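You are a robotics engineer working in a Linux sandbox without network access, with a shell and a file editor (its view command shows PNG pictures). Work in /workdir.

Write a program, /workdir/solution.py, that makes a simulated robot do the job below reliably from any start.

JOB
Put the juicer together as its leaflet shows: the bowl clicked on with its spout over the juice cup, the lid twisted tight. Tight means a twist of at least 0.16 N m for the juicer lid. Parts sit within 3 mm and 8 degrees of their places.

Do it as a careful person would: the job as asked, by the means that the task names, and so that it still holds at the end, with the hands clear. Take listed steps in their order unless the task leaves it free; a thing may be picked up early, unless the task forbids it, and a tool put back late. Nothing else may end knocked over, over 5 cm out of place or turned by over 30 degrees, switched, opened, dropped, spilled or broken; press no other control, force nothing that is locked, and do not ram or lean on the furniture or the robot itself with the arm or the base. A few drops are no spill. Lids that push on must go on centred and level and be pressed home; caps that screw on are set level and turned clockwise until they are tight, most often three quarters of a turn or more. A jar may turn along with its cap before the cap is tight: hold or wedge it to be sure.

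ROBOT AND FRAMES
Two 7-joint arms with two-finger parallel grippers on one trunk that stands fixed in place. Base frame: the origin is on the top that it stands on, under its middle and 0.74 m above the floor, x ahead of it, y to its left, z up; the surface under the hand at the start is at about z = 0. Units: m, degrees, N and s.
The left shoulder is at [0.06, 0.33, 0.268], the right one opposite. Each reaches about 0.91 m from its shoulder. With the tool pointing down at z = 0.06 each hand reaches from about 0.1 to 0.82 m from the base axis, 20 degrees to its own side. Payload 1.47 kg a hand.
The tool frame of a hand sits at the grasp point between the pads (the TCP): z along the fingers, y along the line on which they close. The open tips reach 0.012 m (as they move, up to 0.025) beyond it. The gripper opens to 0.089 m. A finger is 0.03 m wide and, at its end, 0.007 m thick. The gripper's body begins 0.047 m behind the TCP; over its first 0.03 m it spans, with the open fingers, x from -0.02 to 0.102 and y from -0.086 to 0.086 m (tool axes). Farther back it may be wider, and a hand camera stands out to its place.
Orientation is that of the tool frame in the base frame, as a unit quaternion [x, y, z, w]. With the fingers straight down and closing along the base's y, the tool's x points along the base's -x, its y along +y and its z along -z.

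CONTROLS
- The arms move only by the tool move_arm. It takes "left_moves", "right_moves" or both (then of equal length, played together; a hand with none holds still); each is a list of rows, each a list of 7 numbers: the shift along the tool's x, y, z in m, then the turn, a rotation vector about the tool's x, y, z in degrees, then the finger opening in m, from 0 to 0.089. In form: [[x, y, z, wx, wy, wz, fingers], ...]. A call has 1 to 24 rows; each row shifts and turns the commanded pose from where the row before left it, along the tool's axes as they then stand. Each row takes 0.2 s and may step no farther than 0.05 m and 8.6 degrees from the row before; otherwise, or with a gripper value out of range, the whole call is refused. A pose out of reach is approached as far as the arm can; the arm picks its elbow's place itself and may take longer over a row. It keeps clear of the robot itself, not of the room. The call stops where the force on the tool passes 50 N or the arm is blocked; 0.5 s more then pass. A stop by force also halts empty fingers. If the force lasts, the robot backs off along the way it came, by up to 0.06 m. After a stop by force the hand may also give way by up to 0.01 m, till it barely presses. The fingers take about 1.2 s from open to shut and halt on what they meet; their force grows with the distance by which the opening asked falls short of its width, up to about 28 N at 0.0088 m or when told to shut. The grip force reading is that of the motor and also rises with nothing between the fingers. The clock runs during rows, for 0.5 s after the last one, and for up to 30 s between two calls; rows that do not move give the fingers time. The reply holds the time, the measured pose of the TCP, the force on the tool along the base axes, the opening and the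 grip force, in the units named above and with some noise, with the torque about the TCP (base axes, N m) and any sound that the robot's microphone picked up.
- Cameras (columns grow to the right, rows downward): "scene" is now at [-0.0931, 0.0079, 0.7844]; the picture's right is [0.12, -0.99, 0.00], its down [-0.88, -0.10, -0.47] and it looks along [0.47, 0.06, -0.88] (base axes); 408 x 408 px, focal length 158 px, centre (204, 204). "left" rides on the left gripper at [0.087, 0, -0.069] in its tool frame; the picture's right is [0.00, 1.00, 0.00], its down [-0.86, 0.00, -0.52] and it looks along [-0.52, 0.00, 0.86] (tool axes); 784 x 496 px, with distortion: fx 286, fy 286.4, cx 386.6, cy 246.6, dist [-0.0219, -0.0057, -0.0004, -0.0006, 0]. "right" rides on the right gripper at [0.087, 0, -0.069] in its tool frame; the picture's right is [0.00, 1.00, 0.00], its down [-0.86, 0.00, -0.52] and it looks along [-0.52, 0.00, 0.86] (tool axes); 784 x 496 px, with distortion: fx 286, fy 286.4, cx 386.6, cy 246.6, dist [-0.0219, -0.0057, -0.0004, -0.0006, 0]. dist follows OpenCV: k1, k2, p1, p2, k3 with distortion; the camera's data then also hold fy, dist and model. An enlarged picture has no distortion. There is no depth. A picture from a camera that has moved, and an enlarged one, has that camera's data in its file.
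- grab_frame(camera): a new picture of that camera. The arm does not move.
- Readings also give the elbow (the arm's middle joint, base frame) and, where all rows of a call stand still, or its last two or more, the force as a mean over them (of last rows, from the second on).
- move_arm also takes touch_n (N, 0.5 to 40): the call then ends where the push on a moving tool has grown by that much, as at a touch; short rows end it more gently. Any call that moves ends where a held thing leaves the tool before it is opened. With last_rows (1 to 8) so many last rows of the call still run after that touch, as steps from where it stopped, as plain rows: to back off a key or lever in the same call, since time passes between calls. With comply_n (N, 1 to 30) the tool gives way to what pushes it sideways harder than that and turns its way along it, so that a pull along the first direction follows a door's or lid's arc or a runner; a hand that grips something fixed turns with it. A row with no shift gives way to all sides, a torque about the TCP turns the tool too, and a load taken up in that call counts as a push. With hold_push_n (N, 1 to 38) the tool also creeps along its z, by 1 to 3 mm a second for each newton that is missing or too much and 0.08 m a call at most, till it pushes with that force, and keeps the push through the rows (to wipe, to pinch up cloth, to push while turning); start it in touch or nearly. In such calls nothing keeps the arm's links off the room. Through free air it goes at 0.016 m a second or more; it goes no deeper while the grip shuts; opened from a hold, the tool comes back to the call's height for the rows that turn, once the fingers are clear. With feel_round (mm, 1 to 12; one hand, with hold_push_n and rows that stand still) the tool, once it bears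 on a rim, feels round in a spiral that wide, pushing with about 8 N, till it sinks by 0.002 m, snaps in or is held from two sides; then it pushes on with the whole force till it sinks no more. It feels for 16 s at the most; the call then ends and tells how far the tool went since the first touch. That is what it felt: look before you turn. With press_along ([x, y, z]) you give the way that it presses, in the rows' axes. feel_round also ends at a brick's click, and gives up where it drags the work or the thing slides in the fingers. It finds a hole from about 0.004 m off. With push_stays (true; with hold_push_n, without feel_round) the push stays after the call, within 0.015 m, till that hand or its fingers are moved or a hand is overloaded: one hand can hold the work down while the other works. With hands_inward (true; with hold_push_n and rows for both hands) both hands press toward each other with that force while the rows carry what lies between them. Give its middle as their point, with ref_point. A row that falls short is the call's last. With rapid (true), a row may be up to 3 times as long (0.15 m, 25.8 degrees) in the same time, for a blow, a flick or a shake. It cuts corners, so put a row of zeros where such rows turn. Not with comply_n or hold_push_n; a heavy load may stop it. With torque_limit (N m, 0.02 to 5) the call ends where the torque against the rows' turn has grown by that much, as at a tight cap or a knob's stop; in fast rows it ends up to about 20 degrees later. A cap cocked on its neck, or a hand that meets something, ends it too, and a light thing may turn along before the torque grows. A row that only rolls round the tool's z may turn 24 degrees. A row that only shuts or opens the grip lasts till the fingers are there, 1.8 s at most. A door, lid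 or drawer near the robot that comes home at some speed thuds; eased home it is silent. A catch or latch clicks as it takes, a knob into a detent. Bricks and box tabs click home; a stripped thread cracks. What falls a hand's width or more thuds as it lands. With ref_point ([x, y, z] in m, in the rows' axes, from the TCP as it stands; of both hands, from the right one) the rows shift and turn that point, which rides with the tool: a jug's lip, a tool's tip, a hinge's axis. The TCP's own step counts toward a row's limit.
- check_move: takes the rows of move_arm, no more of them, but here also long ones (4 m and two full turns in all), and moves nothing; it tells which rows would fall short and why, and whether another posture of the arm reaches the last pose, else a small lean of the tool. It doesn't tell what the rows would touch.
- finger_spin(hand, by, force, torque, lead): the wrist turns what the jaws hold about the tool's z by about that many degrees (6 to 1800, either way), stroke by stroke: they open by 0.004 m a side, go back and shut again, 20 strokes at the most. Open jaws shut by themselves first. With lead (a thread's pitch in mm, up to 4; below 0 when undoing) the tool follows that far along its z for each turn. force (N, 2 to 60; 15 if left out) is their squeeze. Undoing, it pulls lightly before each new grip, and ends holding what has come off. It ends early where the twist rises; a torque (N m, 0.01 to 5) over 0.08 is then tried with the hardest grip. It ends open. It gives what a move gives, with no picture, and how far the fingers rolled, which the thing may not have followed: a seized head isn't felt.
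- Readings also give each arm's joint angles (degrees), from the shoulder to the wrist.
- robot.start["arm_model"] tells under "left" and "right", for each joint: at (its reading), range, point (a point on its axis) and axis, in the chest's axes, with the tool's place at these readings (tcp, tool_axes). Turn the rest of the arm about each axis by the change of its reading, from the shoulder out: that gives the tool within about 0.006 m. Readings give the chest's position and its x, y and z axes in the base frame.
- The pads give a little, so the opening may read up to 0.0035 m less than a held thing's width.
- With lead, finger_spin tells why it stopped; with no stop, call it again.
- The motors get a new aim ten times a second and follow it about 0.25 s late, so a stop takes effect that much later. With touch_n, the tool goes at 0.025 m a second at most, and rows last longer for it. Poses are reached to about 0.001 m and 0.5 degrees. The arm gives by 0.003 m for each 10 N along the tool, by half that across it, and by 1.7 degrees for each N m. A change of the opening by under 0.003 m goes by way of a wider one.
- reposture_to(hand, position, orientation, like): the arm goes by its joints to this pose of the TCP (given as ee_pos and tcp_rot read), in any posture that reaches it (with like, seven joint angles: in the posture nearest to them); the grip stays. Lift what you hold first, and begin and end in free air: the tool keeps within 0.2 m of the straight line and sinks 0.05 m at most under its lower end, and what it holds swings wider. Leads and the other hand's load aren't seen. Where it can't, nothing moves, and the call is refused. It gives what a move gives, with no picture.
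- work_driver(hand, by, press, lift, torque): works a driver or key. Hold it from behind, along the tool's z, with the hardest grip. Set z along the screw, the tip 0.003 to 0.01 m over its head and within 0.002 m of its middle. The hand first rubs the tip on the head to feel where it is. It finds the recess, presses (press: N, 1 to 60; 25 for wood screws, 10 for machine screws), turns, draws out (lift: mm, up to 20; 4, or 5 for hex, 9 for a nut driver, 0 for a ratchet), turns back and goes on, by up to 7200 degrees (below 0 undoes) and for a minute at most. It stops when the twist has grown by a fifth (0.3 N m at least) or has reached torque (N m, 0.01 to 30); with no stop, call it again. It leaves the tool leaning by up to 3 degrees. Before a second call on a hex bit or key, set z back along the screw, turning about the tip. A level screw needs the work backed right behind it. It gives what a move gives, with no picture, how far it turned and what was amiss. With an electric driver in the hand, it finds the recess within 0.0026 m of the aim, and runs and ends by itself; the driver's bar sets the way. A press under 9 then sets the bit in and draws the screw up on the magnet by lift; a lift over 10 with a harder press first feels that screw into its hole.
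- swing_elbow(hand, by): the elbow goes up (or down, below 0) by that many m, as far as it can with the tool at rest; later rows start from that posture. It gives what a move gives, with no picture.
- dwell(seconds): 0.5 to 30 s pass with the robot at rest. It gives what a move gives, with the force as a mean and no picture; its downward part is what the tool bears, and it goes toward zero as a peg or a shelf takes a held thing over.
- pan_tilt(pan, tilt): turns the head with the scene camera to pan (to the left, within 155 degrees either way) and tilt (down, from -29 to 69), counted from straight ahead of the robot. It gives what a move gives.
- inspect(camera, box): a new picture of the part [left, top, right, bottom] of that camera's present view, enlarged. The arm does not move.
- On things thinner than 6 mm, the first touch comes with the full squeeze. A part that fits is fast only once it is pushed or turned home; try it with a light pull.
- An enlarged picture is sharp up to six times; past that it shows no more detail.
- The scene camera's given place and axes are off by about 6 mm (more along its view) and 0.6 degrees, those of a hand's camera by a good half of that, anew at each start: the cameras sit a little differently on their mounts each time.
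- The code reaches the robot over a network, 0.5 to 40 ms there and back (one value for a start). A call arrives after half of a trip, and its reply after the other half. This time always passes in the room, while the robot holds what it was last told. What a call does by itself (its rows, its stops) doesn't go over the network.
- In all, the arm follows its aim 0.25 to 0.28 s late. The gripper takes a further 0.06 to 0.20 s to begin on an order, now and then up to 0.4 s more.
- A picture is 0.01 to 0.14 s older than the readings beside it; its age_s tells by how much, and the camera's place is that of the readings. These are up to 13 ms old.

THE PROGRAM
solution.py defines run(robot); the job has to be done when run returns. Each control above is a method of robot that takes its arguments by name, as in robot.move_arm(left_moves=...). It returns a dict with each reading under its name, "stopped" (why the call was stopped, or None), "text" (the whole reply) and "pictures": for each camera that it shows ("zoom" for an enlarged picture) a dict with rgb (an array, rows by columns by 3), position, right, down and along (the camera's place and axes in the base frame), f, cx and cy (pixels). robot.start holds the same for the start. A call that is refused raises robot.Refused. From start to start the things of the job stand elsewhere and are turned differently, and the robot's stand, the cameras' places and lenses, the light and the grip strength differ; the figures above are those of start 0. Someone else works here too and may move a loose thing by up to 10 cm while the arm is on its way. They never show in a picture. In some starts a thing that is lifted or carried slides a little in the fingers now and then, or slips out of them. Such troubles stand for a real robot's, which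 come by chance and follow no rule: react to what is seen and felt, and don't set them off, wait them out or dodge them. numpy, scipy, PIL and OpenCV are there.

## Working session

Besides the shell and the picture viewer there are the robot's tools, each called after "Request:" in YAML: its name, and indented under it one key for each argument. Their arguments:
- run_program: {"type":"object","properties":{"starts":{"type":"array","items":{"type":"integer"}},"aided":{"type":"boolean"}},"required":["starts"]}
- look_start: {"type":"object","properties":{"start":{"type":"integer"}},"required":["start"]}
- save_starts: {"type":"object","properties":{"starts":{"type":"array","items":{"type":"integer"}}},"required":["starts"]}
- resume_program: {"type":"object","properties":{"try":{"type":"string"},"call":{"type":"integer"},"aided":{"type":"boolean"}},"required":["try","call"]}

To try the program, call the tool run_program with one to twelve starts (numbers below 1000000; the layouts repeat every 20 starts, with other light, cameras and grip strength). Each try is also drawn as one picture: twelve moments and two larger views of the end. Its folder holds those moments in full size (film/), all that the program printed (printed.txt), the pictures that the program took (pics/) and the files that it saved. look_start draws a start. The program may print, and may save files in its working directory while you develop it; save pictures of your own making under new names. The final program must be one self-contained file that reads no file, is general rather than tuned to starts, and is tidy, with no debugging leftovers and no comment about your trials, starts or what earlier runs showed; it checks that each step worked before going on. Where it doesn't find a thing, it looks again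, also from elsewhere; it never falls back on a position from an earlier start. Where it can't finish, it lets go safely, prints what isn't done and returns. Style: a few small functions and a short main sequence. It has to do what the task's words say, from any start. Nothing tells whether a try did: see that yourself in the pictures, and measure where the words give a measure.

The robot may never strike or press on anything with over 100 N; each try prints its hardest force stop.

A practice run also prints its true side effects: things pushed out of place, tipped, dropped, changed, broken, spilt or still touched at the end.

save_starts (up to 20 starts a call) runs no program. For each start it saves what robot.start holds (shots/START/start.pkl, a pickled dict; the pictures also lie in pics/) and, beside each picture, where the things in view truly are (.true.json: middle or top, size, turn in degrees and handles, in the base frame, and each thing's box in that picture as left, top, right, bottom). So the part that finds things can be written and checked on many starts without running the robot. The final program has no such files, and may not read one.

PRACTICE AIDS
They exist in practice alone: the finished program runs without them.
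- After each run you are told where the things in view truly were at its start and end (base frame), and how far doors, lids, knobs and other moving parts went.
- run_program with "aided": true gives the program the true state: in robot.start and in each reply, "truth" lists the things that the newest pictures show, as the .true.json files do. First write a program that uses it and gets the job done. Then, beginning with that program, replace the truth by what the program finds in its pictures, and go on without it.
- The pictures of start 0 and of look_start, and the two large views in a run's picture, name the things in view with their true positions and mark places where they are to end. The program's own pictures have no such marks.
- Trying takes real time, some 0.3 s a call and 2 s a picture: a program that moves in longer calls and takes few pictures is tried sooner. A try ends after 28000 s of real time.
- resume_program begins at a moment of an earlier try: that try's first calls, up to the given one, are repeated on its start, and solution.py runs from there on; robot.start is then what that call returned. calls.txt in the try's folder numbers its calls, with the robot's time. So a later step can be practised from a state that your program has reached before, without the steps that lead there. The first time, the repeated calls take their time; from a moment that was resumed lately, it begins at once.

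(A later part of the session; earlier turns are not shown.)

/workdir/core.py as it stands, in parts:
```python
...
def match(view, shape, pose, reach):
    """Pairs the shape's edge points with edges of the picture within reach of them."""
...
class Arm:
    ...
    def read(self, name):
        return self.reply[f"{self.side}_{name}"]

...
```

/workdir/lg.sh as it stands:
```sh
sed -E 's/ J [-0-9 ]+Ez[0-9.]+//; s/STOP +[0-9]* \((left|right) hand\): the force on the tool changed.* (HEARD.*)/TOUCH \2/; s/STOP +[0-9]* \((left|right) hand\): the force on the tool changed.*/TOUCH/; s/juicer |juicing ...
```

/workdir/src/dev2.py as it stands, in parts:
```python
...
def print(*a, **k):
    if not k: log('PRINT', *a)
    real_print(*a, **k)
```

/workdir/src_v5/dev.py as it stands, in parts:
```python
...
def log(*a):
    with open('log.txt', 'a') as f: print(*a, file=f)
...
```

```bash
cd /workdir && W=190 bash lg.sh runs/038_start80 | head -110
```

```text
1 1s l  (381.3 80.8 400.9 y0 t0.0) F [-0.5, 0.8, -0.1] Tz 0.01 w89.0  
2 2s r  (418.3 -256.4 400.5 y0 t0.0) F [0.3, -0.7, -0.4] Tz -0.01 w89.1  
4 8s l survey>overview>park>travel (427.4 429.7 417.6 y166 t7.2) F [-0.9, 0.6, 0.5] Tz 0.01 w89.0  
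5 9s l survey>overview>park>travel (430.3 458.8 418.6 y180 t7.9) F [-0.3, -0.3, -0.1] Tz 0.04 w89.0  
6 10s l survey>overview>fingers (430.1 458.7 418.8 y180 t7.9) F [-0.5, -0.5, 0.3] Tz -0.03 w89.0  
7 15s r survey>overview>park>travel (429.1 -296.7 418.4 y-166 t7.5) F [-0.7, 1.2, 0.4] Tz 0.02 w89.1  
8 16s r survey>overview>park>travel (430.3 -299.9 420.0 y180 t8.0) F [-0.3, -0.3, 0.2] Tz 0.02 w89.1  
9 17s r survey>overview>fingers (430.4 -299.9 420.2 y180 t8.0) F [-0.2, 0.3, 0.2] Tz 0.01 w89.1  
  FIND leaflet None 0.48 (493.6 50.7 0.0 y0 t0.0) d 2
  FIND base None 0.71 (301.0 -85.4 -2.1 y-115 t0.0) d(-3.4 -2.5 -2.1) dy-1.3 !! Tt0
    EXAM base 0.84 (300.2 -84.7 -2.5 y-114 t0.0) d(-4.2 -1.8 -2.5) dy-0.1 !! Tt0
  FIND lid None 0.76 (399.4 351.9 2.3 y-133 t0.0) d(-3.6 1.9 -1.7) !! Tt0
    EXAM lid 0.83 (400.5 348.1 1.0 y40 t0.0) d(-2.5 -1.9 -3.0) !! Tt0
  FIND cage None 0.52 (257.9 391.8 3.6 y-80 t0.0) d(-2.1 -1.2 -0.4) Tt0
    EXAM cage 0.81 (256.8 391.1 1.1 y-21 t0.0) d(-3.2 -1.9 -2.9) !! Tt0
  FIND cup None 0.79 (280.8 110.4 0.0 y109 t0.0) d(-1.2 -0.6 0.0) Tt0
    EXAM cup 0.95 (280.8 111.1 0.9 y106 t0.0) d(-1.2 0.1 0.9) Tt0
  FIND auger None 0.56 (214.4 -238.3 1.3 y-126 t0.0) d(-4.6 -1.3 -2.7) !! Tt0
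    EXAM auger 0.70 (215.5 -238.3 2.0 y-131 t0.0) d(-3.5 -1.3 -2.0) !! Tt0
  FIND bowl None 0.50 (393.5 -259.7 -0.3 y-87 t0.0) d(-6.3 0.8 -4.3) dy-1.5 !! Tt0
    EXAM bowl 0.64 (396.0 -260.6 1.1 y-86 t0.0) d(-3.8 -0.1 -2.9) dy-0.5 !! Tt0
  FIND sieve None 0.64 (407.2 -400.3 0.8 y-129 t0.0) d(-4.8 -0.3 -3.2) !! Tt0
    EXAM sieve 0.64 (408.0 -399.6 2.1 y120 t0.0) d(-4.0 0.4 -1.9) !! Tt0
  FIND pusher None 0.56 (197.8 508.4 0.8 y-133 t0.0) d(-4.2 -0.6 -3.2) !! Tt0
    EXAM pusher 0.70 (197.8 508.1 1.1 y-152 t0.0) d(-4.2 -0.9 -2.9) !! Tt0
29 48s l measure_base>calibrate>travel (276.5 -18.9 290.6 y20 t0.1) F [-1.2, -1.0, -0.7] Tz 0.01 w89.0  
  SIGHT base (304.7 -80.9 0.2 y-114 t0.0) d(0.3 1.9 0.2) dy0.2 Tt0 0.88 6
31 52s l measure_base>calibrate>travel (340.8 -87.7 210.8 y85 t0.4) F [-0.5, 0.3, -0.1] Tz 0.02 w89.0  
  SIGHT base (301.7 -81.3 -1.4 y-114 t0.0) d(-2.6 1.5 -1.4) dy0.1 !! Tt0 0.93 6
33 56s l measure_base>calibrate>travel (334.8 -11.4 290.4 y155 t0.2) F [-0.5, 0.4, 0.7] Tz -0.01 w89.0  
  SIGHT base (302.2 -83.3 -0.3 y-114 t0.0) d(-2.1 -0.5 -0.3) dy0.0 Tt0 0.93 6
35 59s l measure_base>calibrate>travel (326.6 -116.1 210.0 y-140 t0.2) F [0.7, 0.6, 1.0] Tz 0.01 w89.0  
  SIGHT base (305.2 -85.8 -0.0 y-114 t0.0) d(0.9 -2.9 -0.0) dy-0.1 !! Tt0 0.95 6
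  CAL left [-4.66 -0.07 -1.08  0.18  0.56 -0.01] d(-0.1 -0.2 0.0) dy0.4 Tt0
  SLOW calibrate 13s
37 72s l measure_base>calibrate>make_way>park>travel (432.4 461.5 420.2 y180 t7.8) F [-0.6, 0.8, -0.3] Tz 0.0 w89.0  
38 73s l measure_base>calibrate>make_way>park>travel>lift_elbow (432.3 461.3 420.4 y180 t7.9) F [-0.3, 0.1, -0.7] Tz 0.0 w89.0  
39 75s r measure_base>calibrate>travel (244.7 -124.7 290.9 y125 t0.3) F [-0.8, 0.0, 0.5] Tz 0.01 w89.1  
  SIGHT base (300.7 -76.9 -2.6 y-114 t0.0) d(-3.6 6.0 -2.6) dy0.3 !! Tt0 0.9 6
41 80s r measure_base>calibrate>travel (295.9 -42.4 210.8 y-169 t0.2) F [-0.7, 0.0, -0.5] Tz 0.0 w89.1  
  SIGHT base (299.3 -83.6 -2.8 y-114 t0.0) d(-5.0 -0.8 -2.8) dy0.2 !! Tt0 0.93 6
43 84s r measure_base>calibrate>travel (224.4 -70.3 290.7 y-100 t0.4) F [0.1, 0.8, -0.3] Tz -0.02 w89.1  
  SIGHT base (303.6 -88.2 -3.3 y-114 t0.0) d(-0.7 -5.3 -3.3) dy0.2 !! Tt0 0.91 6
45 87s r measure_base>calibrate>travel (326.3 -50.4 210.5 y-35 t0.3) F [1.2, 0.7, -0.4] Tz -0.01 w89.1  
  SIGHT base (309.6 -86.1 -3.3 y-114 t0.0) d(5.2 -3.2 -3.3) dy0.0 !! Tt0 0.87 6
  CAL right [ 0.55 -2.69 -5.45  0.21 -0.18  0.32] d(0.2 0.4 0.0) dy-0.2 Tt0
  SLOW calibrate 13s
PLAN cup right 0 (280.8 111.1 0.9 y106 t0.0) lean 10
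  MOVED base [0.271, -0.068, 0.066] [0.292, 0.01, 0.066] 0
48 99s r pick>travel (287.5 126.3 143.9 y-114 t10.1) F [-0.2, 0.2, -0.3] Tz 0.02 w78.1  
49 100s r pick>travel (287.2 125.1 133.4 y-114 t10.1) F [-0.6, 1.0, -0.2] Tz 0.0 w78.1  
  SIGHT cup (282.2 110.5 -0.4 y106 t0.0) d(0.2 -0.5 -0.4) Tt0 0.94 7
51 101s r pick (288.4 125.2 132.7 y-114 t10.1) F [-0.2, -0.3, -0.2] Tz 0.03 w78.1  
52 103s r pick (286.1 119.9 98.5 y-114 t10.1) F [0.0, -0.4, 0.3] Tz 0.0 w78.1  
53 105s r pick (284.2 114.1 64.7 y-114 t10.0) F [-0.5, 0.6, 0.1] Tz 0.0 w78.1  
54 107s r pick>fingers (284.0 114.1 64.7 y-114 t10.0) F [0.1, 0.0, -0.3] Tz -0.02 w54.0  
55 108s r  (284.0 114.7 85.2 y-114 t10.0) F [-0.1, 0.4, -1.9] Tz 0.0 w54.0  
  LOAD cup (282.3 110.8 20.2 y106 t0.3) d(0.2 -0.3 -0.8) Tt0 0.91 3 slid 1.2
57 109s r lower>size_up>travel (283.8 114.2 101.4 y-114 t10.0) F [-0.1, 0.2, 0.2] Tz 0.02 w54.0  
58 114s r lower>size_up>travel (284.0 -188.4 225.3 y-34 t10.1) F [-0.4, -0.6, -0.5] Tz 0.0 w54.0  
59 114s r lower>size_up>travel>lift_elbow (284.0 -188.1 225.3 y-34 t10.1) F [-0.1, -0.1, -0.2] Tz -0.02 w54.0  
  JUICER False d(-22.7 -83.0 0.0) dy-9.2 !! Tt0 0.19 3
PRINT the is not where it was; trying again
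  MOVED base [0.292, 0.01, 0.066] [0.317, 0.028, 0.066] 0
  MOVED leaflet [0.496, 0.05, 0.133] [0.504, 0.05, 0.133] 0
61 120s r rest_load>put_down>travel (262.2 59.9 103.2 y-110 t10.6) F [-23.4, 2.4, 8.4] Tz -0.39 w53.8  
62 121s r rest_load>put_down>travel (262.8 64.4 104.0 y-109 t9.8) F [-5.8, 2.2, 0.0] Tz -0.05 w53.8 STOP  1 (right hand): the force on the tool passed its limit at 51 N (the readings are fro
63 122s r rest_load>put_down>travel (265.6 62.3 107.6 y-109 t9.4) F [-21.5, 8.3, 11.7] Tz -0.16 w53.8  
64 122s r rest_load>put_down>travel (262.9 64.6 102.2 y-109 t9.9) F [-5.1, 1.9, -1.5] Tz -0.02 w53.8 STOP  1 (right hand): the force on the tool passed its limit at 54 N (the readings are fr
  MOVED base [0.317, 0.031, 0.066] [0.32, 0.029, 0.07] 3
65 123s r rest_load>put_down>travel (267.4 61.7 107.9 y-109 t9.5) F [-19.9, 7.0, 8.9] Tz -0.14 w53.8  
66 124s r rest_load>put_down>travel (266.4 62.6 104.6 y-109 t9.4) F [-37.5, 13.8, 28.1] Tz -0.28 w53.8  
  MOVED base [0.319, 0.029, 0.069] [0.317, 0.031, 0.066] 0
67 126s r let_go>fingers (261.7 65.1 102.7 y-109 t9.6) F [-2.5, 1.1, -1.7] Tz -0.04 w58.1  
68 127s r let_go>fingers (261.3 64.8 102.8 y-109 t9.6) F [-4.0, 0.4, -0.4] Tz -0.01 w69.2  
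69 128s r let_go (289.3 55.5 148.4 y-111 t10.7) F [0.1, 0.2, 0.1] Tz 0.0 w69.2  
70 129s l survey>overview>fingers (432.5 461.2 420.4 y180 t7.9) F [-0.6, 0.4, -0.2] Tz 0.04 w89.0  
71 130s r survey>overview>park>travel (288.9 56.4 153.9 y-111 t10.6) F [-0.1, 0.4, 0.1] Tz 0.02 w69.2  
72 133s r survey>overview>park>travel (430.2 -299.7 418.8 y-180 t7.6) F [0.5, 0.6, 0.8] Tz 0.0 w69.2  
73 134s r survey>overview>fingers (430.2 -299.5 418.9 y-180 t7.6) F [-0.2, 0.1, 0.3] Tz -0.01 w88.6  
  FIND base 0 0.12 (318.0 -85.1 1.3 y-171 t0.0) d(-27.6 -93.7 1.3) dy-44.6 !! Tt0
  FIND cage 0 0.49 (260.1 391.3 3.9 y-33 t0.0) d(0.1 -1.7 -0.1) Tt0
    EXAM cage 0.70 (259.9 391.5 3.5 y-155 t0.0) d(-0.1 -1.5 -0.5) Tt0
  FIND cup 0 0.32 (243.7 68.3 37.5 y177 t1.3) d(-22.0 0.2 28.5) !! Tt0
    EXAM cup 0.09 (258.3 52.2 38.5 y23 t1.3) d(-7.4 -16.0 29.5) !! Tt0
  FIND bowl 0 0.46 (400.5 -259.6 -0.4 y-87 t0.0) d(0.7 1.0 -4.4) dy-2.2 !! Tt0
    EXAM bowl 0.68 (401.3 -260.1 1.3 y-83 t0.0) d(1.5 0.4 -2.7) dy2.1 !! Tt0
  FIND base 0.17 0.65 (348.5 7.8 -0.7 y120 t0.0) d(3.0 -0.7 -0.7) dy-114.2 !! Tt0
    EXAM base 0.75 (348.8 7.7 -0.2 y-136 t0.0) d(3.3 -0.9 -0.2) dy-10.4 !! Tt0
  FIND cup 0.17 0.37 (264.9 72.5 2.4 y27 t0.0) d(-0.1 4.5 -6.6) !! Tt0
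    EXAM cup 0.43 (264.9 73.4 2.3 y169 t0.0) d(-0.1 5.4 -6.7) !! Tt0
87 147s l measure_base>calibrate>travel (312.2 66.9 291.3 y32 t0.3) F [0.1, -0.2, -0.3] Tz 0.01 w89.0  
  SIGHT base (345.7 7.7 0.4 y58 t0.0) d(0.2 -0.8 0.4) dy-176.3 Tt0 0.8 6
89 150s l measure_base>calibrate>travel (389.8 12.2 211.5 y97 t0.1) F [-0.1, -0.2, -0.9] Tz -0.04 w89.0  
  SIGHT base (346.1 7.7 0.6 y-140 t0.0) d(0.6 -0.8 0.6) dy-14.5 Tt0 0.93 6
91 154s l measure_base>calibrate>travel (367.1 86.7 289.0 y167 t0.2) F [-0.2, 1.2, -0.8] Tz -0.02 w89.0  
  SIGHT base (346.0 8.4 0.6 y65 t0.0) d(0.5 -0.1 0.6) dy-168.7 Tt0 0.86 6
93 158s l measure_base>calibrate>travel (380.9 -16.8 210.3 y-128 t0.2) F [-0.8, 0.0, 0.7] Tz 0.02 w89.0  
  SIGHT base (345.5 8.3 0.3 y-62 t0.0) d(-0.0 -0.3 0.3) dy64.2 Tt0 0.92 6
  CAL left [-4.11  0.   -0.67  0.21  0.51  0.02] d(0.2 -0.5 0.0) dy-170.9 Tt0
  SLOW calibrate 12s
95 170s l measure_base>calibrate>make_way>park>travel (427.8 462.5 418.3 y180 t8.2) F [-0.5, -0.8, 0.2] Tz 0.0 w89.0  
96 171s l measure_base>calibrate>make_way>park>travel>lift_elbow (428.2 461.5 417.9 y180 t8.1) F [-0.1, -0.7, 0.3] Tz -0.01 w89.0  
97 174s r measure_base>calibrate>travel (293.2 -36.7 288.7 y130 t0.2) F [0.3, -0.3, 0.4] Tz 0.0 w88.6  
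  SIGHT base (346.8 7.9 0.1 y63 t0.0) d(1.3 -0.7 0.1) dy-171.2 Tt0 0.76 6
99 178s r measure_base>calibrate>travel (337.0 47.2 210.3 y-165 t0.2) F [-0.6, 0.3, -0.1] Tz -0.01 w88.6  
  SIGHT base (346.6 8.1 -0.7 y-55 t0.0) d(1.1 -0.5 -0.7) dy70.6 Tt0 0.9 6
101 182s r measure_base>calibrate>travel (266.7 15.9 290.3 y-95 t0.2) F [-0.7, 0.1, 0.2] Tz 0.01 w88.6  
  SIGHT base (345.9 8.5 -0.3 y45 t0.0) d(0.4 -0.1 -0.3) dy171.0 Tt0 0.79 6
103 185s r measure_base>calibrate>travel (367.1 43.3 210.5 y-30 t0.5) F [0.5, -0.1, -0.1] Tz 0.0 w88.6  
```

```bash
cd /workdir && W=150 bash lg.sh runs/038_start80 | sed -n 111,150p; cat src/dev.py src/dev2.py | head -110
```

```text
  SIGHT base (346.0 9.0 0.5 y40 t0.0) d(0.5 0.5 0.5) dy165.8 Tt0 0.89 6
  CAL right [-0.69 -2.47 -5.52  0.16  0.1   0.26] d(0.8 -0.2 0.0) dy-173.6 Tt0
  SLOW calibrate 12s
PLAN cup right 0 (264.9 73.4 2.3 y169 t0.0) lean 10
106 195s r pick>travel (255.7 84.8 144.9 y-51 t10.2) F [0.1, -0.1, -0.1] Tz -0.01 w78.1  
107 196s r pick>travel (254.8 85.1 135.4 y-51 t10.1) F [0.3, -0.3, -0.2] Tz -0.01 w78.1  
  SIGHT cup (265.3 67.7 8.4 y169 t0.0) d(0.3 -0.3 -0.6) Tt0 0.94 7
109 198s r pick (255.3 80.0 141.2 y-51 t10.0) F [1.3, -0.1, -0.9] Tz 0.0 w78.1  
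110 200s r pick (258.6 75.2 107.5 y-51 t10.0) F [0.5, -0.1, -0.4] Tz -0.02 w78.1  
111 202s r pick (263.0 71.1 72.3 y-51 t10.0) F [-0.3, -0.2, -0.4] Tz -0.02 w78.1  
112 204s r pick>fingers (263.0 70.6 72.0 y-51 t9.8) F [0.1, -0.5, -1.1] Tz 0.01 w53.5  
113 204s r  (262.9 70.3 92.7 y-51 t9.8) F [0.8, 0.0, -0.4] Tz -0.02 w53.5  
  LOAD cup (265.3 67.0 29.4 y169 t0.2) d(0.5 -1.0 -0.6) Tt0 0.9 3 slid 1.1
PRINT the cup needs another grip; trying again
115 206s r rest_load>put_down>travel (262.8 69.7 98.4 y-51 t9.9) F [0.0, -0.1, -0.3] Tz 0.01 w53.5  
116 208s r rest_load>put_down>travel (203.2 -85.4 99.9 y-90 t10.1) F [0.0, -0.5, -0.9] Tz -0.02 w53.5  
117 208s r rest_load>put_down>travel (203.5 -85.7 93.5 y-90 t10.3) F [-0.1, 1.1, -0.4] Tz 0.0 w53.5  
  LOAD cup (203.2 -89.8 30.4 y130 t0.4) d(0.3 -0.6 0.4) Tt0 0.88 3 slid 0.5
119 210s r rest_load>put_down (203.6 -85.8 82.9 y-90 t9.8) F [-1.0, 0.2, -0.7] Tz 0.0 w53.5  
120 212s r rest_load>put_down (204.9 -85.4 63.4 y-90 t9.9) F [-0.1, 0.1, 0.9] Tz -0.03 w53.5 TOUCH
121 213s r let_go>fingers (203.9 -85.2 63.4 y-90 t9.9) F [-0.8, -1.1, 0.6] Tz -0.01 w58.9  
122 215s r let_go>fingers (203.9 -85.2 63.4 y-90 t9.9) F [-0.3, 0.3, -1.0] Tz 0.0 w68.6  
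123 216s r let_go (203.0 -75.1 123.0 y-90 t9.8) F [-0.2, -1.3, -0.8] Tz -0.01 w68.6  
124 217s l survey>overview>fingers (428.1 461.7 418.2 y-180 t8.1) F [-0.2, -0.3, 0.2] Tz 0.03 w89.0  
125 218s r survey>overview>park>travel (202.8 -76.0 152.1 y-90 t9.8) F [-1.0, 0.1, 0.9] Tz -0.02 w68.6  
126 221s r survey>overview>park>travel (430.5 -299.0 419.6 y-180 t7.9) F [-0.9, 0.1, -0.2] Tz -0.03 w68.6  
127 222s r survey>overview>fingers (430.3 -298.6 419.3 y-180 t7.9) F [-0.7, 1.0, -0.2] Tz -0.01 w88.8  
  FIND bowl 0 0.47 (397.5 -260.1 -1.3 y-86 t0.0) d(-2.3 0.4 -5.3) dy-1.5 !! Tt0
    EXAM bowl 0.66 (400.3 -260.7 0.3 y-83 t0.0) d(0.5 -0.2 -3.7) dy2.1 !! Tt0
PLAN cup right 0 (205.0 -89.1 0.3 y130 t0.2) lean 0
134 230s r pick>travel (203.1 -90.4 143.2 y-100 t0.3) F [0.2, 0.1, 0.5] Tz -0.01 w77.9  
135 230s r pick>travel (204.0 -88.6 136.6 y-100 t0.2) F [0.4, -0.2, 0.6] Tz -0.02 w77.9  
  SIGHT cup (204.1 -88.6 -0.3 y130 t0.0) d(0.1 -0.6 -0.3) Tt0 0.93 7
137 232s r pick (204.0 -88.6 135.5 y-100 t0.2) F [0.4, -0.6, -0.3] Tz 0.0 w77.9  
138 234s r pick (205.0 -88.9 101.0 y-100 t0.2) F [-0.6, -0.6, 0.6] Tz -0.04 w77.9  
139 236s r pick (204.3 -88.6 65.8 y-100 t0.1) F [1.1, 0.4, 0.2] Tz -0.03 w77.9  
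140 237s r pick>fingers (204.4 -88.3 66.1 y-100 t0.3) F [-0.1, 0.3, 1.0] Tz 0.0 w52.9  
141 238s r  (203.8 -89.0 86.1 y-100 t0.4) F [-0.7, -0.4, 0.2] Tz -0.01 w52.9  
  LOAD cup (204.0 -90.2 19.6 y130 t0.7) d(-0.4 -1.1 -0.4) Tt0 0.88 4 slid 1.5
PRINT the cup needs another grip; trying again


# ================= dev
import pickle, sys, time, traceback
np.set_printoptions(precision=4, suppress=True, linewidth=200)
LOG = []; META = []; TRUTH = {}
def log(*a):
    with open('log.txt', 'a') as f: print(*a, file=f)
def tpose(t):
    a = np.radians(t['yaw']); off = {BOWL: [-0.0185, 0.0235], BASE: [0, 0.0365]}.get(t['name'], [0, 0])
    return pose_of(*t['centre'][:2], t['foot_top_z'][0]) @ spin(a) @ pose_of(*off)
def fmt(T):
    return '(%.1f %.1f %.1f y%.0f t%.1f)' % (*T[:3, 3] * 1000, yaw_of(T) / DEG, tilt_of(T) / DEG)
def ftr(n):
    t = TRUTH.get(n)
    return 'T(%.1f %.1f %.0f y%.0f t%s)' % (*tpose(t)[:3, 3] * 1000, t['yaw'], t['tilt']) if t else 'T?'
def stack():
    return [f.name for f in traceback.extract_stack() if f.filename == __file__ or 'solution' in f.filename]
class Proxy:
    def __init__(s, r):
        s.r = r; s.start = r.start; s.Refused = r.Refused; s.n = 0; s.last = r.start; s.upd(r.start)
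    def upd(s, r):
        for t in r.get('truth') or []:
            if 'yaw' in t:
                o = TRUTH.get(t['name'])
                if o and t['name'] != CTX.get('load') and np.linalg.norm(np.subtract(o['centre'], t['centre'])) > .004 and t['name'] not in CTX.get('mounted', []): log('  MOVED', t['name'], o['centre'], t['centre'], t['tilt'])
                TRUTH[t['name']] = t
    def __getattr__(s, name):
        def call(**k):
            r = getattr(s.r, name)(**k); s.n += 1; s.upd(r)
            st = '>'.join(x for x in stack() if x not in ('run', 'call', 'stack', 'move', 'mount', '<lambda>', 'real_run', 'wrapped', '<genexpr>', 'deliver', 'attempt', 'get_bearings', 'send'))
            if name in ('move_arm', 'swing_elbow', 'reposture_to'):
                s.last = r
                h = k.get('hand') or ('left' if 'left_moves' in k else 'right')
                T = pose_of(*r[h + '_ee_pos'], Rotation.from_quat(r[h + '_tcp_rot']).as_rotvec())
                J = r[h + '_joint angles']
                log(s.n, '%.0fs' % r['time_s'], h[0], st, fmt(T @ DOWN), 'F', r[h + '_force'], 'Tz', r[h + '_wrist_torque'][2], 'w%.1f' % (r[h + '_grip_width'] * 1000),
                    'J', *np.round(J).astype(int), 'Ez%.2f' % r[h + '_elbow'][2], ('STOP ' + r['stopped'][14:110]) if r['stopped'] else '', ('HEARD %s' % r['heard']) if r.get('heard') else '')
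            elif name == 'inspect':
                h = k['camera']; m = dict(n=s.n, stack=st, cam=h, box=k['box'], truth=dict(TRUTH), pic={a: b for a, b in r['pictures']['zoom'].items() if a != 'rgb'}, **CTX)
                if h != 'scene': m.update(tcp=s.last[h + '_ee_pos'], rot=s.last[h + '_tcp_rot'], w=s.last[h + '_grip_width'])
                META.append(m); pickle.dump(META, open('meta.pkl', 'wb'))
                if r.get('heard'): log(s.n, 'HEARD', r['heard'])
            return r
        return call
CTX = {}
real_run = run
def run(robot):
    try:
        p = Proxy(robot); real_run(p); p.grab_frame(camera='scene'); p.grab_frame(camera='left'); p.grab_frame(camera='right')
        if BASE in TRUTH:
            B = tpose(TRUTH[BASE]); o = []
            for n in STEPS:
                t = TRUTH[n]; d = (tpose(t)[:3, 3] - (B @ pose_of(*STEPS[n].seat))[:3, 3]) * 1000
                o.append('%s %.1f/%.0f t%d%s' % (n[-4:], np.hypot(*d[:2]), d[2], t['tilt'], ' dy%.0f' % (wrap((t['yaw'] - TRUTH[BASE]['yaw']) * DEG) / DEG) if n == BOWL else ''))
            log('END', *o)
    except Exception: log(traceback.format_exc()); print(traceback.format_exc()[-600:])
def wrapm(cls, name, after):
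    real = getattr(cls, name) if cls else globals()[name]
    def wrapped(*a, **k):
        t = time.process_time(); SH.clear()
        try: r = real(*a, **k)
        except (Mishap, Trouble) as e:
            log('  FAIL', name, e, SH[-3:], max(SH, default=0)); raise
        after(r, *a); 
        if time.process_time() - t > 8: log('  SLOW', name, '%.0fs' % (time.process_time() - t))
        return r
    wrapped.__name__ = name
    if cls: setattr(cls, name, wrapped)
    else: globals()[name] = wrapped
SH = []
real_fit = fit
def fit(*a, **k):
    r = real_fit(*a, **k); SH.append(round(float(r[1]), 2)); return r
def err(n, T):
    t = TRUTH.get(n)
    if not t: return 'T?'
    if n == LEAFLET: return 'd %.0f' % (1000 * np.linalg.norm(T[:2, 3] - t['centre'][:2]))
    if n in (BASE, BOWL): d = T[:3, 3] - tpose(t)[:3, 3]
    else: d = (T @ pose_of(z=SHAPES[n].height / 2))[:3, 3] - t['centre']
    return 'd(%.1f %.1f %.1f)%s%s Tt%s' % (*d * 1000, ' dy%.1f' % (wrap(yaw_of(T) - t['yaw'] * DEG) / DEG) if n in (BASE, BOWL) else '', ' !!' if np.linalg.norm(d) > .003 else '', t['tilt'])
def ctx(name, get):
    real = getattr(Scene, name)
    def wrapped(s, arm, *a):
        n = get(s, arm, *a); CTX.update(name=n, mount=arm.mount.copy(), things=dict(s.things), mounted=list(s.mounted), grip=arm.grip, site=arm.site and vars(arm.site))
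        return real(s, arm, *a)
    setattr(Scene, name, wrapped)
ctx('size_up', lambda s, arm, h: s.guide); ctx('sight', lambda s, arm, n: n); ctx('see_load', lambda s, arm, *a: arm.load); ctx('see_on_juicer', lambda s, arm, n, a: n)
real_cand = Scene.candidates
def candidates(s, n, v, reach):
    for r in real_cand(s, n, v, reach):
        if not (reach == 0 and r[1] > SURE_SCORE): log('  FIND', n, reach, '%.2f' % r[1], fmt(r[0]), err(n, r[0]))
        CTX.update(name=n, mounts=[a.mount.copy() for a in s.arms], things=dict(s.things), recognised=list(s.hidden), cand=r[0])
        yield r
Scene.candidates = candidates
wrapm(Scene, 'examine', lambda r, s, n, p, st: log('    EXAM', n, '%.2f' % r[1], fmt(r[0]), err(n, r[0])))
wrapm(Scene, 'sight', lambda r, s, arm, n: log('  SIGHT', n, fmt(r[1]), err(n, r[1]), max(SH), len(SH)))
wrapm(Scene, 'calibrate', lambda r, s, arm: log('  CAL', arm.side, (arm.mount * [1e3, 1e3, 1e3, 57, 57, 57]).round(2), err(BASE, s.things[BASE])))
wrapm(Scene, 'see_load', lambda r, s, arm, *o: log('  LOAD', arm.load, fmt(arm.load_pose), err(arm.load, arm.load_pose), max(SH), len(SH), 'slid %.1f' % (1000 * gap(arm.load_pose, arm.pose @ inv(CTX['grip'])))))
wrapm(Scene, 'see_juicer', lambda r, s, v: log('  JUICER', r, err(BASE, s.things[BASE]), max(SH), len(SH)))
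wrapm(Scene, 'see_on_juicer', lambda r, s, arm, n, a: log('  ON', n, r is not None and (fmt(inv(s.seat(n)) @ r), err(n, r), bool(is_seated(s, n, r))), SH[-1:], max(SH), len(SH)))
wrapm(None, 'plan', lambda r, s, n, f: CTX.update(load=n) or r and log('PLAN', n, r[0].side, STEPS[n].sites.index(r[1]), fmt(s.things[n]), 'lean %.0f' % (tilt_of(r[2] @ DOWN) / DEG)))
real_print = print
def print(*a, **k):
    if not k: log('PRINT', *a)
    real_print(*a, **k)
```

```bash
cd /workdir && cat data.py | head -40; ls runs/038_start85 runs/038_start85/pics; ls shots | head -50 | tr '\n' ' '
```

```text
import pickle,cv2,glob,numpy as np
def load(run):
    M=pickle.load(open(f'{run}/meta.pkl','rb'))
    files=sorted(glob.glob(f'{run}/pics/*_zoom.png'),key=lambda f:int(f.split('/')[-1].split('_')[0]))
    assert len(files)==len(M),(run,len(files),len(M))
    for m,f in zip(M,files): m['file']=f
    return M
def pic(m):
    return dict(m['pic'],rgb=cv2.imread(m['file'])[...,::-1])
from core import *
np.set_printoptions(precision=4,suppress=True,linewidth=200)
def tpose(t):
    a = np.radians(t['yaw']); off = {BOWL: [-0.0185, 0.0235], BASE: [0, 0.0365]}.get(t['name'], [0, 0])
    return pose_of(*t['centre'][:2], t['foot_top_z'][0]) @ spin(a) @ pose_of(*off)
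def tool(m): return pose_of(*m['tcp'],Rotation.from_quat(m['rot']).as_rotvec())
def gains(m):
    return white_balance(dict(rgb=cv2.imread(m['file'].rsplit('/',1)[0]+'/000_%s.png'%m['cam'])[...,::-1]))
def view(m,mount=np.zeros(6)):
    v=View(pic(m),gains(m),mount)
    if 'tcp' in m:
        for s in(1,-1): v.cover(apply(tool(m),finger_points(m['w'],s)))
    return v
def draw(v,shape,pose,img=None,col=(0,255,255)):
    if img is None:
        img=(v.image**2*255).astype('u1')[...,::-1].copy(); img[v.open==0]=img[v.open==0]//2+[60,0,0]
    E,k=outline(shape,apply(inv(pose),v.eye[None])[0],0.003); E=E[k]
    for u in v.project(apply(pose,E[:,:3])): cv2.circle(img,tuple(np.round(np.clip(u,-999,1999)).astype(int).tolist()),1,col,-1)
    return img
def fmt(T): return '(%.1f %.1f %.1f y%.1f t%.1f)' % (*T[:3, 3] * 1000, yaw_of(T) / DEG, tilt_of(T) / DEG)
runs/038_start85:
calls.txt
film
film.png
log.txt
pics
printed.txt
solution.py

runs/038_start85/pics:
000_left.json
000_left.png
000_right.json
000_right.png
000_scene.json
000_scene.png
015_scene.json
015_scene.png
016_left.json
016_left.png
017_right.json
017_right.png
0 1 10 11 12 13 14 15 16 17 18 19 2 3 4 5 6 7 8 9 
```

```bash
cd /workdir && head -12 runs/038_start85/log.txt | cut -c1-220; for r in runs/038_* runs/037_*; do echo $r $(head -2 $r/log.txt | sed -E 's/F \[.*w[0-9.]+//' | cut -c1-120 | tr '\n' '|'); done | cut -c1-230
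```

```text
1 1s l  (407.5 372.5 399.1 y0 t0.2) F [-0.6, 0.4, -1.0] Tz 0.04 w88.9 J 58 -37 -42 110 -24 98 -162 Ez0.53  
2 2s r  (390.6 -34.9 397.5 y0 t0.0) F [-0.4, 0.0, 0.2] Tz 0.01 w89.0 J 38 -5 4 95 0 90 -139 Ez0.57  
4 6s l survey>overview>park>travel (414.6 400.6 406.0 y-58 t2.5) F [-0.2, 0.3, 0.1] Tz 0.01 w88.9 J 130 -86 -24 96 -68 156 -175 Ez0.34  
5 7s l survey>overview>park>travel (414.6 400.6 406.0 y-58 t2.5) F [0.1, -0.5, -0.5] Tz 0.0 w88.9 J 130 -86 -24 96 -68 156 -175 Ez0.34  
6 8s l survey>overview>park>travel>lift_elbow (414.6 400.6 406.0 y-58 t2.5) F [-0.8, -0.3, 0.1] Tz 0.0 w88.9 J 130 -86 -24 96 -68 156 -175 Ez0.34  
7 9s l survey>overview>park>travel (414.6 400.6 406.0 y-58 t2.5) F [0.3, 0.1, -0.6] Tz 0.01 w88.9 J 130 -86 -24 96 -68 156 -175 Ez0.34  
PRINT Not done: juice cup, juicing bowl, wiper cage, juicer sieve, auger, juicer lid, pusher, as the left hand did not get through
8 9s l withdraw>park>travel (414.6 400.6 406.0 y-58 t2.5) F [0.5, 0.3, -0.5] Tz 0.01 w88.9 J 130 -86 -24 96 -68 156 -175 Ez0.34  
9 10s l withdraw>park>travel>lift_elbow (414.6 400.6 406.0 y-58 t2.5) F [0.0, 0.1, -0.5] Tz 0.01 w88.9 J 130 -86 -24 96 -68 156 -175 Ez0.34  
10 11s l withdraw>park>travel (414.6 400.6 406.0 y-58 t2.5) F [0.2, 0.3, 0.5] Tz 0.01 w88.9 J 130 -86 -24 96 -68 156 -175 Ez0.34  
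11 16s r withdraw>park>travel (426.6 -279.5 418.5 y-166 t7.3) F [1.5, 0.1, 0.6] Tz -0.05 w89.0 J 6 -25 1 111 1 86 -7 Ez0.55  
12 17s r withdraw>park>travel (429.8 -299.4 421.1 y180 t8.0) F [0.2, -0.3, 0.4] Tz 0.03 w89.0 J 2 -25 2 111 0 86 4 Ez0.56  
runs/038_start78 1 1s l (407.9 221.6 399.7 y0 t0.1) J 38 -21 -16 109 -6 92 -157 Ez0.56 |2 2s r (367.7 -134.9 399.8 y0 t0.0) J 63 -23 -23 109 -9 92 -139 Ez0.56 |
runs/038_start80 1 1s l (381.3 80.8 400.9 y0 t0.0) J 42 -12 -4 102 -1 91 -141 Ez0.57 |2 2s r (418.3 -256.4 400.5 y0 t0.0) J 88 -40 -48 106 -29 101 -138 Ez0.52 |
runs/038_start82 1 1s l (379.3 263.4 403.3 y0 t0.3) J 81 -44 -40 112 -28 103 -137 Ez0.51 |2 2s r (382.1 -85.2 400.0 y0 t0.2) J 44 -13 -6 102 -1 91 -142 Ez0.57 |
runs/038_start83 1 1s l (394.8 239.6 401.0 y0 t0.2) J 84 -40 -43 110 -26 100 -137 Ez0.52 |2 2s r (376.8 -102.3 400.1 y0 t0.0) J 47 -16 -10 105 -3 91 -142 Ez0.56 |
runs/038_start84 1 1s l (479.1 451.0 399.1 y0 t0.1) J -40 -7 22 96 3 91 162 Ez0.56 |2 2s r (462.1 -2.3 398.8 y0 t0.0) J 27 11 15 76 -3 94 -139 Ez0.54 |
runs/038_start85 1 1s l (407.5 372.5 399.1 y0 t0.2) J 58 -37 -42 110 -24 98 -162 Ez0.53 |2 2s r (390.6 -34.9 397.5 y0 t0.0) J 38 -5 4 95 0 90 -139 Ez0.57 |
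runs/038_start86 1 1s l (440.4 144.6 398.6 y0 t0.2) J 84 -15 -48 99 -11 91 -144 Ez0.56 |2 2s r (379.3 -263.6 399.6 y0 t0.2) J 74 -40 -38 113 -24 100 -141 Ez0.52 |
runs/038_start88 1 1s l (370.1 276.7 400.9 y0 t0.2) J 67 -40 -34 115 -22 100 -145 Ez0.52 |2 2s r (382.4 -81.0 399.0 y0 t0.0) J 43 -12 -5 102 -1 90 -141 Ez0.56 |
runs/038_start89 1 1s l (369.7 129.6 399.9 y0 t0.1) J 60 -21 -20 108 -7 92 -140 Ez0.56 |2 2s r (376.2 -107.7 400.5 y0 t0.0) J 53 -17 -14 105 -4 91 -141 Ez0.56 |
runs/038_start90 1 1s l (427.3 178.2 400.1 y0 t0.1) J 39 -15 -14 103 -4 91 -154 Ez0.56 |2 2s r (349.2 -178.0 400.0 y-0 t0.2) J 62 -31 -23 114 -12 94 -139 Ez0.55 |
runs/038_start91 1 1s l (424.2 183.0 401.4 y0 t0.1) J 39 -16 -14 104 -4 91 -154 Ez0.56 |2 2s r (368.7 -133.2 399.7 y0 t0.0) J 59 -22 -20 108 -7 92 -140 Ez0.56 |
runs/038_start92 1 1s l (349.7 176.3 400.5 y0 t0.2) J 53 -29 -17 114 -8 94 -143 Ez0.55 |2 2s r (365.7 -138.6 399.7 y0 t0.0) J 63 -23 -23 109 -9 92 -139 Ez0.56 |
runs/037_start57 1 1s l (354.2 168.7 402.4 y0 t0.1) J 62 -29 -23 112 -11 94 -139 Ez0.55 |2 2s r (363.0 -144.4 399.5 y0 t0.0) J 57 -24 -19 110 -8 92 -141 Ez0.56 |
runs/037_start70 1 1s l (366.3 138.0 399.2 y0 t0.1) J 53 -22 -16 109 -6 92 -142 Ez0.56 |2 2s r (352.3 -170.8 399.5 y0 t0.0) J 64 -30 -25 113 -12 94 -138 Ez0.55 |
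runs/037_start71 1 1s l (369.5 130.7 398.7 y0 t0.0) J 60 -21 -21 108 -7 92 -140 Ez0.56 |2 2s r (412.2 -209.6 400.2 y-0 t0.3) J 81 -30 -44 107 -20 96 -141 Ez0.54 |
runs/037_start73 1 1s l (385.4 70.3 398.2 y0 t0.0) J 46 -11 -7 100 -1 90 -140 Ez0.57 |2 2s r (433.6 -404.4 400.6 y0 t0.1) J -61 -23 38 106 14 93 155 Ez0.56 |
runs/037_start74 1 1s l (376.8 102.5 400.3 y0 t0.0) J 51 -16 -12 104 -3 91 -141 Ez0.57 |2 2s r (399.3 -231.0 400.1 y0 t0.1) J 78 -34 -41 110 -22 97 -141 Ez0.53 |
runs/037_start75 1 1s l (291.5 655.0 400.0 y-0 t0.2) J -52 -14 -2 103 0 91 126 Ez0.57 |2 2s r (442.4 -132.7 400.4 y0 t0.0) J 59 -9 -28 97 -4 91 -149 Ez0.56 |
runs/037_start76 1 1s l (405.3 223.8 399.8 y0 t0.1) J 70 -29 -38 109 -17 95 -145 Ez0.54 |2 2s r (386.2 -74.6 400.5 y0 t0.0) J 39 -11 0 100 0 91 -142 Ez0.57 |
runs/037_start78 1 1s l (408.6 222.0 400.3 y0 t0.1) J 38 -21 -16 109 -6 92 -157 Ez0.56 |2 2s r (367.8 -134.8 400.0 y0 t0.0) J 63 -23 -23 109 -9 92 -139 Ez0.56 |
runs/037_start79 1 1s l (368.1 131.8 400.1 y0 t0.1) J 52 -21 -15 108 -5 92 -142 Ez0.56 |2 2s r (418.7 -196.6 401.5 y0 t0.2) J 81 -27 -44 105 -18 95 -142 Ez0.55 |
runs/037_start80 1 1s l (381.7 80.7 401.0 y0 t0.0) J 42 -12 -4 101 -1 91 -142 Ez0.57 |2 2s r (418.2 -256.3 400.0 y0 t0.0) J 88 -40 -48 107 -29 101 -138 Ez0.52 |
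runs/037_start81 1 1s l (348.2 302.9 400.4 y0 t0.1) J 48 -40 -25 118 -16 98 -154 Ez0.52 |2 2s r (462.5 -18.5 399.8 y0 t0.1) J 27 9 12 78 -2 93 -141 Ez0.55 |
runs/037_start82 1 1s l (378.7 263.5 402.9 y0 t0.2) J 81 -44 -40 112 -28 103 -137 Ez0.50 |2 2s r (382.0 -85.4 400.7 y0 t0.0) J 44 -13 -6 102 -1 91 -142 Ez0.57 |
```

```bash
cd /workdir && cat > mv.py <<'E'
import glob,re,numpy as np
for r in sorted(glob.glob('runs/03[3-8]_*')):
    try: L=open(r+'/log.txt').read().split('\n')
    except: continue
    out=[]
    for i,l in enumerate(L):
        m=re.match(r'  MOVED (.*?) (\[.*?\]) (\[.*?\]) (\S+)',l)
        if m:
            a,b=np.array(eval(m[2])),np.array(eval(m[3]))
            if np.linalg.norm(a-b)>.02 and abs(a[2]-b[2])<.006 and m[4] in('0','1'):
                nx=next((x for x in L[i:] if re.match(r'\d+ \d+s',x)),'')
                w=nx.split(' ')
                if len(w)>3: out.append('%s %.0fmm @%s %s'%(m[1].split()[-1],1000*np.linalg.norm(a-b),w[0],w[3][-22:]))
    if out: print(r[5:],'; '.join(out)[:170])
E
python mv.py | head -70
```

```text
034_start57 cage 143mm @60 lower>size_up>travel; lid 86mm @60 lower>size_up>travel; tray 146mm @60 lower>size_up>travel
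037_start74 base 72mm @48 pick>travel
038_start80 base 81mm @48 pick>travel; base 31mm @61 t_load>put_down>travel
```

```bash
cd /workdir && for s in 83 88 92; do echo == $s; W=140 bash lg.sh runs/038_start$s | grep -B7 -A12 "did not close" | grep -vE "overview|let_go" | head -22; done; grep -hE "not where|otherwise|did not close|met some" runs/03[3-8]_*/printed.txt | sort | uniq -c
```

```text
== 83
51 101s l pick>travel (308.1 485.3 143.9 y-150 t9.9) F [0.3, -0.2, 0.4] Tz -0.02 w78.3  
52 102s l pick>travel (308.8 483.7 134.5 y-150 t9.8) F [-0.5, -0.8, 1.0] Tz -0.03 w78.3  
  SIGHT cup (323.7 490.6 3.4 y-170 t0.0) d(-0.3 -0.4 -0.6) Tt0 0.94 7
54 103s l pick (311.1 482.7 136.7 y-150 t9.9) F [0.5, -0.7, -0.4] Tz 0.04 w78.3  
55 105s l pick (315.9 485.4 101.6 y-150 t10.2) F [0.6, 0.3, 0.6] Tz 0.01 w78.3  
56 107s l pick (320.9 487.3 66.5 y-150 t10.2) F [0.0, 0.1, -0.8] Tz -0.02 w78.3  
57 109s l pick>fingers (320.9 487.2 66.6 y-150 t10.3) F [0.4, -1.2, -0.3] Tz 0.02 w0.2  
PRINT the fingers did not close on the cup; trying again
  FIND cup 0 0.01 (331.0 509.2 4.5 y168 t0.0) d(75.0 -33.8 0.5) !! Tt0
  FIND cup 0.17 0.59 (254.2 543.9 1.2 y35 t0.0) d(-1.8 0.9 -2.8) !! Tt0
    EXAM cup 0.79 (253.6 543.7 1.3 y-166 t0.0) d(-2.4 0.7 -2.7) !! Tt0
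PLAN cup left 0 (253.6 543.7 1.3 y-166 t0.0) lean 0
71 124s l pick>travel (254.4 544.9 141.9 y114 t0.3) F [0.1, 0.1, 0.5] Tz 0.0 w78.0  
== 88
51 102s l pick>travel (343.6 465.3 143.3 y-163 t0.2) F [0.1, -0.2, -0.5] Tz -0.06 w78.0  
52 103s l pick>travel (343.9 470.1 139.7 y-163 t0.4) F [-0.6, 0.4, 0.5] Tz -0.02 w78.0  
  SIGHT cup (349.0 465.7 3.9 y148 t0.0) d(-0.0 -0.3 -0.1) Tt0 0.94 7
54 104s l pick (349.3 467.1 139.2 y-163 t0.5) F [0.6, -0.2, 0.9] Tz 0.0 w78.0  
55 106s l pick (349.7 468.5 105.1 y-162 t0.2) F [0.3, 0.8, 0.4] Tz 0.0 w78.0  
56 108s l pick (348.0 468.0 68.6 y-162 t0.2) F [0.1, -0.4, -0.1] Tz 0.01 w78.0  
57 110s l pick>fingers (348.1 467.9 69.5 y-163 t0.1) F [0.9, -0.1, 1.2] Tz 0.02 w0.1  
PRINT the fingers did not close on the cup; trying again
  FIND cup 0 0.06 (321.8 479.2 4.9 y-127 t0.0) d(34.8 31.2 0.9) !! Tt0
  FIND cup 0.17 0.72 (287.3 448.7 3.8 y-120 t0.0) d(0.3 0.7 -0.2) Tt0
    EXAM cup 0.88 (285.9 449.0 2.8 y-13 t0.0) d(-1.1 1.0 -1.2) Tt0
PLAN cup left 0 (285.9 449.0 2.8 y-13 t0.0) lean 10
71 125s l pick>travel (296.9 439.9 144.1 y137 t10.0) F [-0.6, -0.3, 0.1] Tz 0.02 w77.6  
== 92
PLAN sieve right 0 (483.6 -278.4 3.0 y69 t0.0) lean 0
127 220s r pick>travel (458.1 -244.9 162.6 y-141 t0.3) F [0.6, 0.8, -0.2] Tz -0.01 w30.9  
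  SIGHT sieve (485.0 -276.9 3.1 y69 t0.0) d(-0.0 0.1 -0.9) Tt0 0.94 6
129 221s r pick (458.9 -245.2 163.1 y-141 t0.3) F [-0.3, 0.0, 0.0] Tz 0.0 w30.9  
130 224s r pick (460.0 -244.5 127.5 y-141 t0.2) F [-0.1, 0.6, 0.7] Tz -0.02 w30.9  
131 226s r pick (459.5 -244.4 93.5 y-141 t0.3) F [0.4, 0.4, 0.3] Tz -0.01 w30.9  
132 227s r pick>fingers (459.6 -244.4 93.6 y-141 t0.3) F [0.1, -0.2, -0.6] Tz -0.01 w0.2  
PRINT the fingers did not close on the sieve; trying again
  FIND sieve 0 0.04 (492.9 -272.3 3.2 y-160 t0.0) d(66.9 43.7 -0.8) !! Tt0
  FIND sieve 0.17 0.63 (426.8 -315.5 2.7 y-14 t0.0) d(0.8 0.5 -1.3) Tt0
    EXAM sieve 0.65 (426.3 -315.8 3.2 y-158 t0.0) d(0.3 0.2 -0.8) Tt0
PLAN sieve right 0 (426.3 -315.8 3.2 y-158 t0.0) lean 0
145 244s r pick>travel (417.4 -276.0 162.5 y-169 t0.4) F [-0.7, 0.6, 0.0] Tz 0.05 w30.4  
  SIGHT sieve (426.3 -315.9 3.3 y-158 t0.0) d(0.3 0.1 -0.7) Tt0 0.93 6
      3 the fingers did not close on the juice cup; trying again
      1 the fingers did not close on the juicer lid; trying again
      1 the fingers did not close on the juicer sieve; trying again
      1 the fingers met something at the juice cup; trying again
      1 the fingers met something at the juicer lid; trying again
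      3 the fingers met something at the juicer sieve; trying again
      1 the fingers met something at the juicing bowl; trying again
      7 the juice cup is not where it was; trying again
      8 the juice cup lies otherwise than it seemed; trying again
      5 the juicer is not where it was; trying again
      2 the juicing bowl is not where it was; trying again
      2 the juicing bowl lies otherwise than it seemed; trying again
      1 the pusher is not where it was; trying again
```

```bash
cd /workdir && for r in $(grep -l "juicer is not where" runs/0[23][0-9]_*/printed.txt | xargs -n1 dirname); do echo "$r: $(grep -B1 'juicer is not where' $r/printed.txt | head -3 | cut -c1-40| tr '\n' '|') $(grep -E 'MOVED juicer base|JUICER False' $r/log.txt | head -3 | cut -c1-70 | tr '\n' '|')"; done | cut -c1-330
```

```text
runs/034_start67: the wiper cage is in place|the juicer is not where it was; trying a|the juicer is not where it was; trying a|   JUICER False d(4.4 -0.8 0.0) dy-4.7 !! Tt0 0.36 3|  JUICER False d(4.4 -0.8 0.0) dy-4.7 !! Tt0 0.38 3|  JUICER False d(4.4 -0.8 0.0) dy-4.7 !! Tt0 0.37 3|
runs/037_start74: the juicer is not where it was; trying a|   MOVED juicer base [0.212, -0.012, 0.066] [0.146, 0.018, 0.066] 0|  JUICER False d(67.7 -29.4 0.0) dy-3.8 !! Tt0 0.25 3|
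runs/038_start80: the juicer is not where it was; trying a|   MOVED juicer base [0.271, -0.068, 0.066] [0.292, 0.01, 0.066] 0|  JUICER False d(-22.7 -83.0 0.0) dy-9.2 !! Tt0 0.19 3|  MOVED juicer base [0.292, 0.01, 0.066] [0.317, 0.028, 0.066] 0|
```

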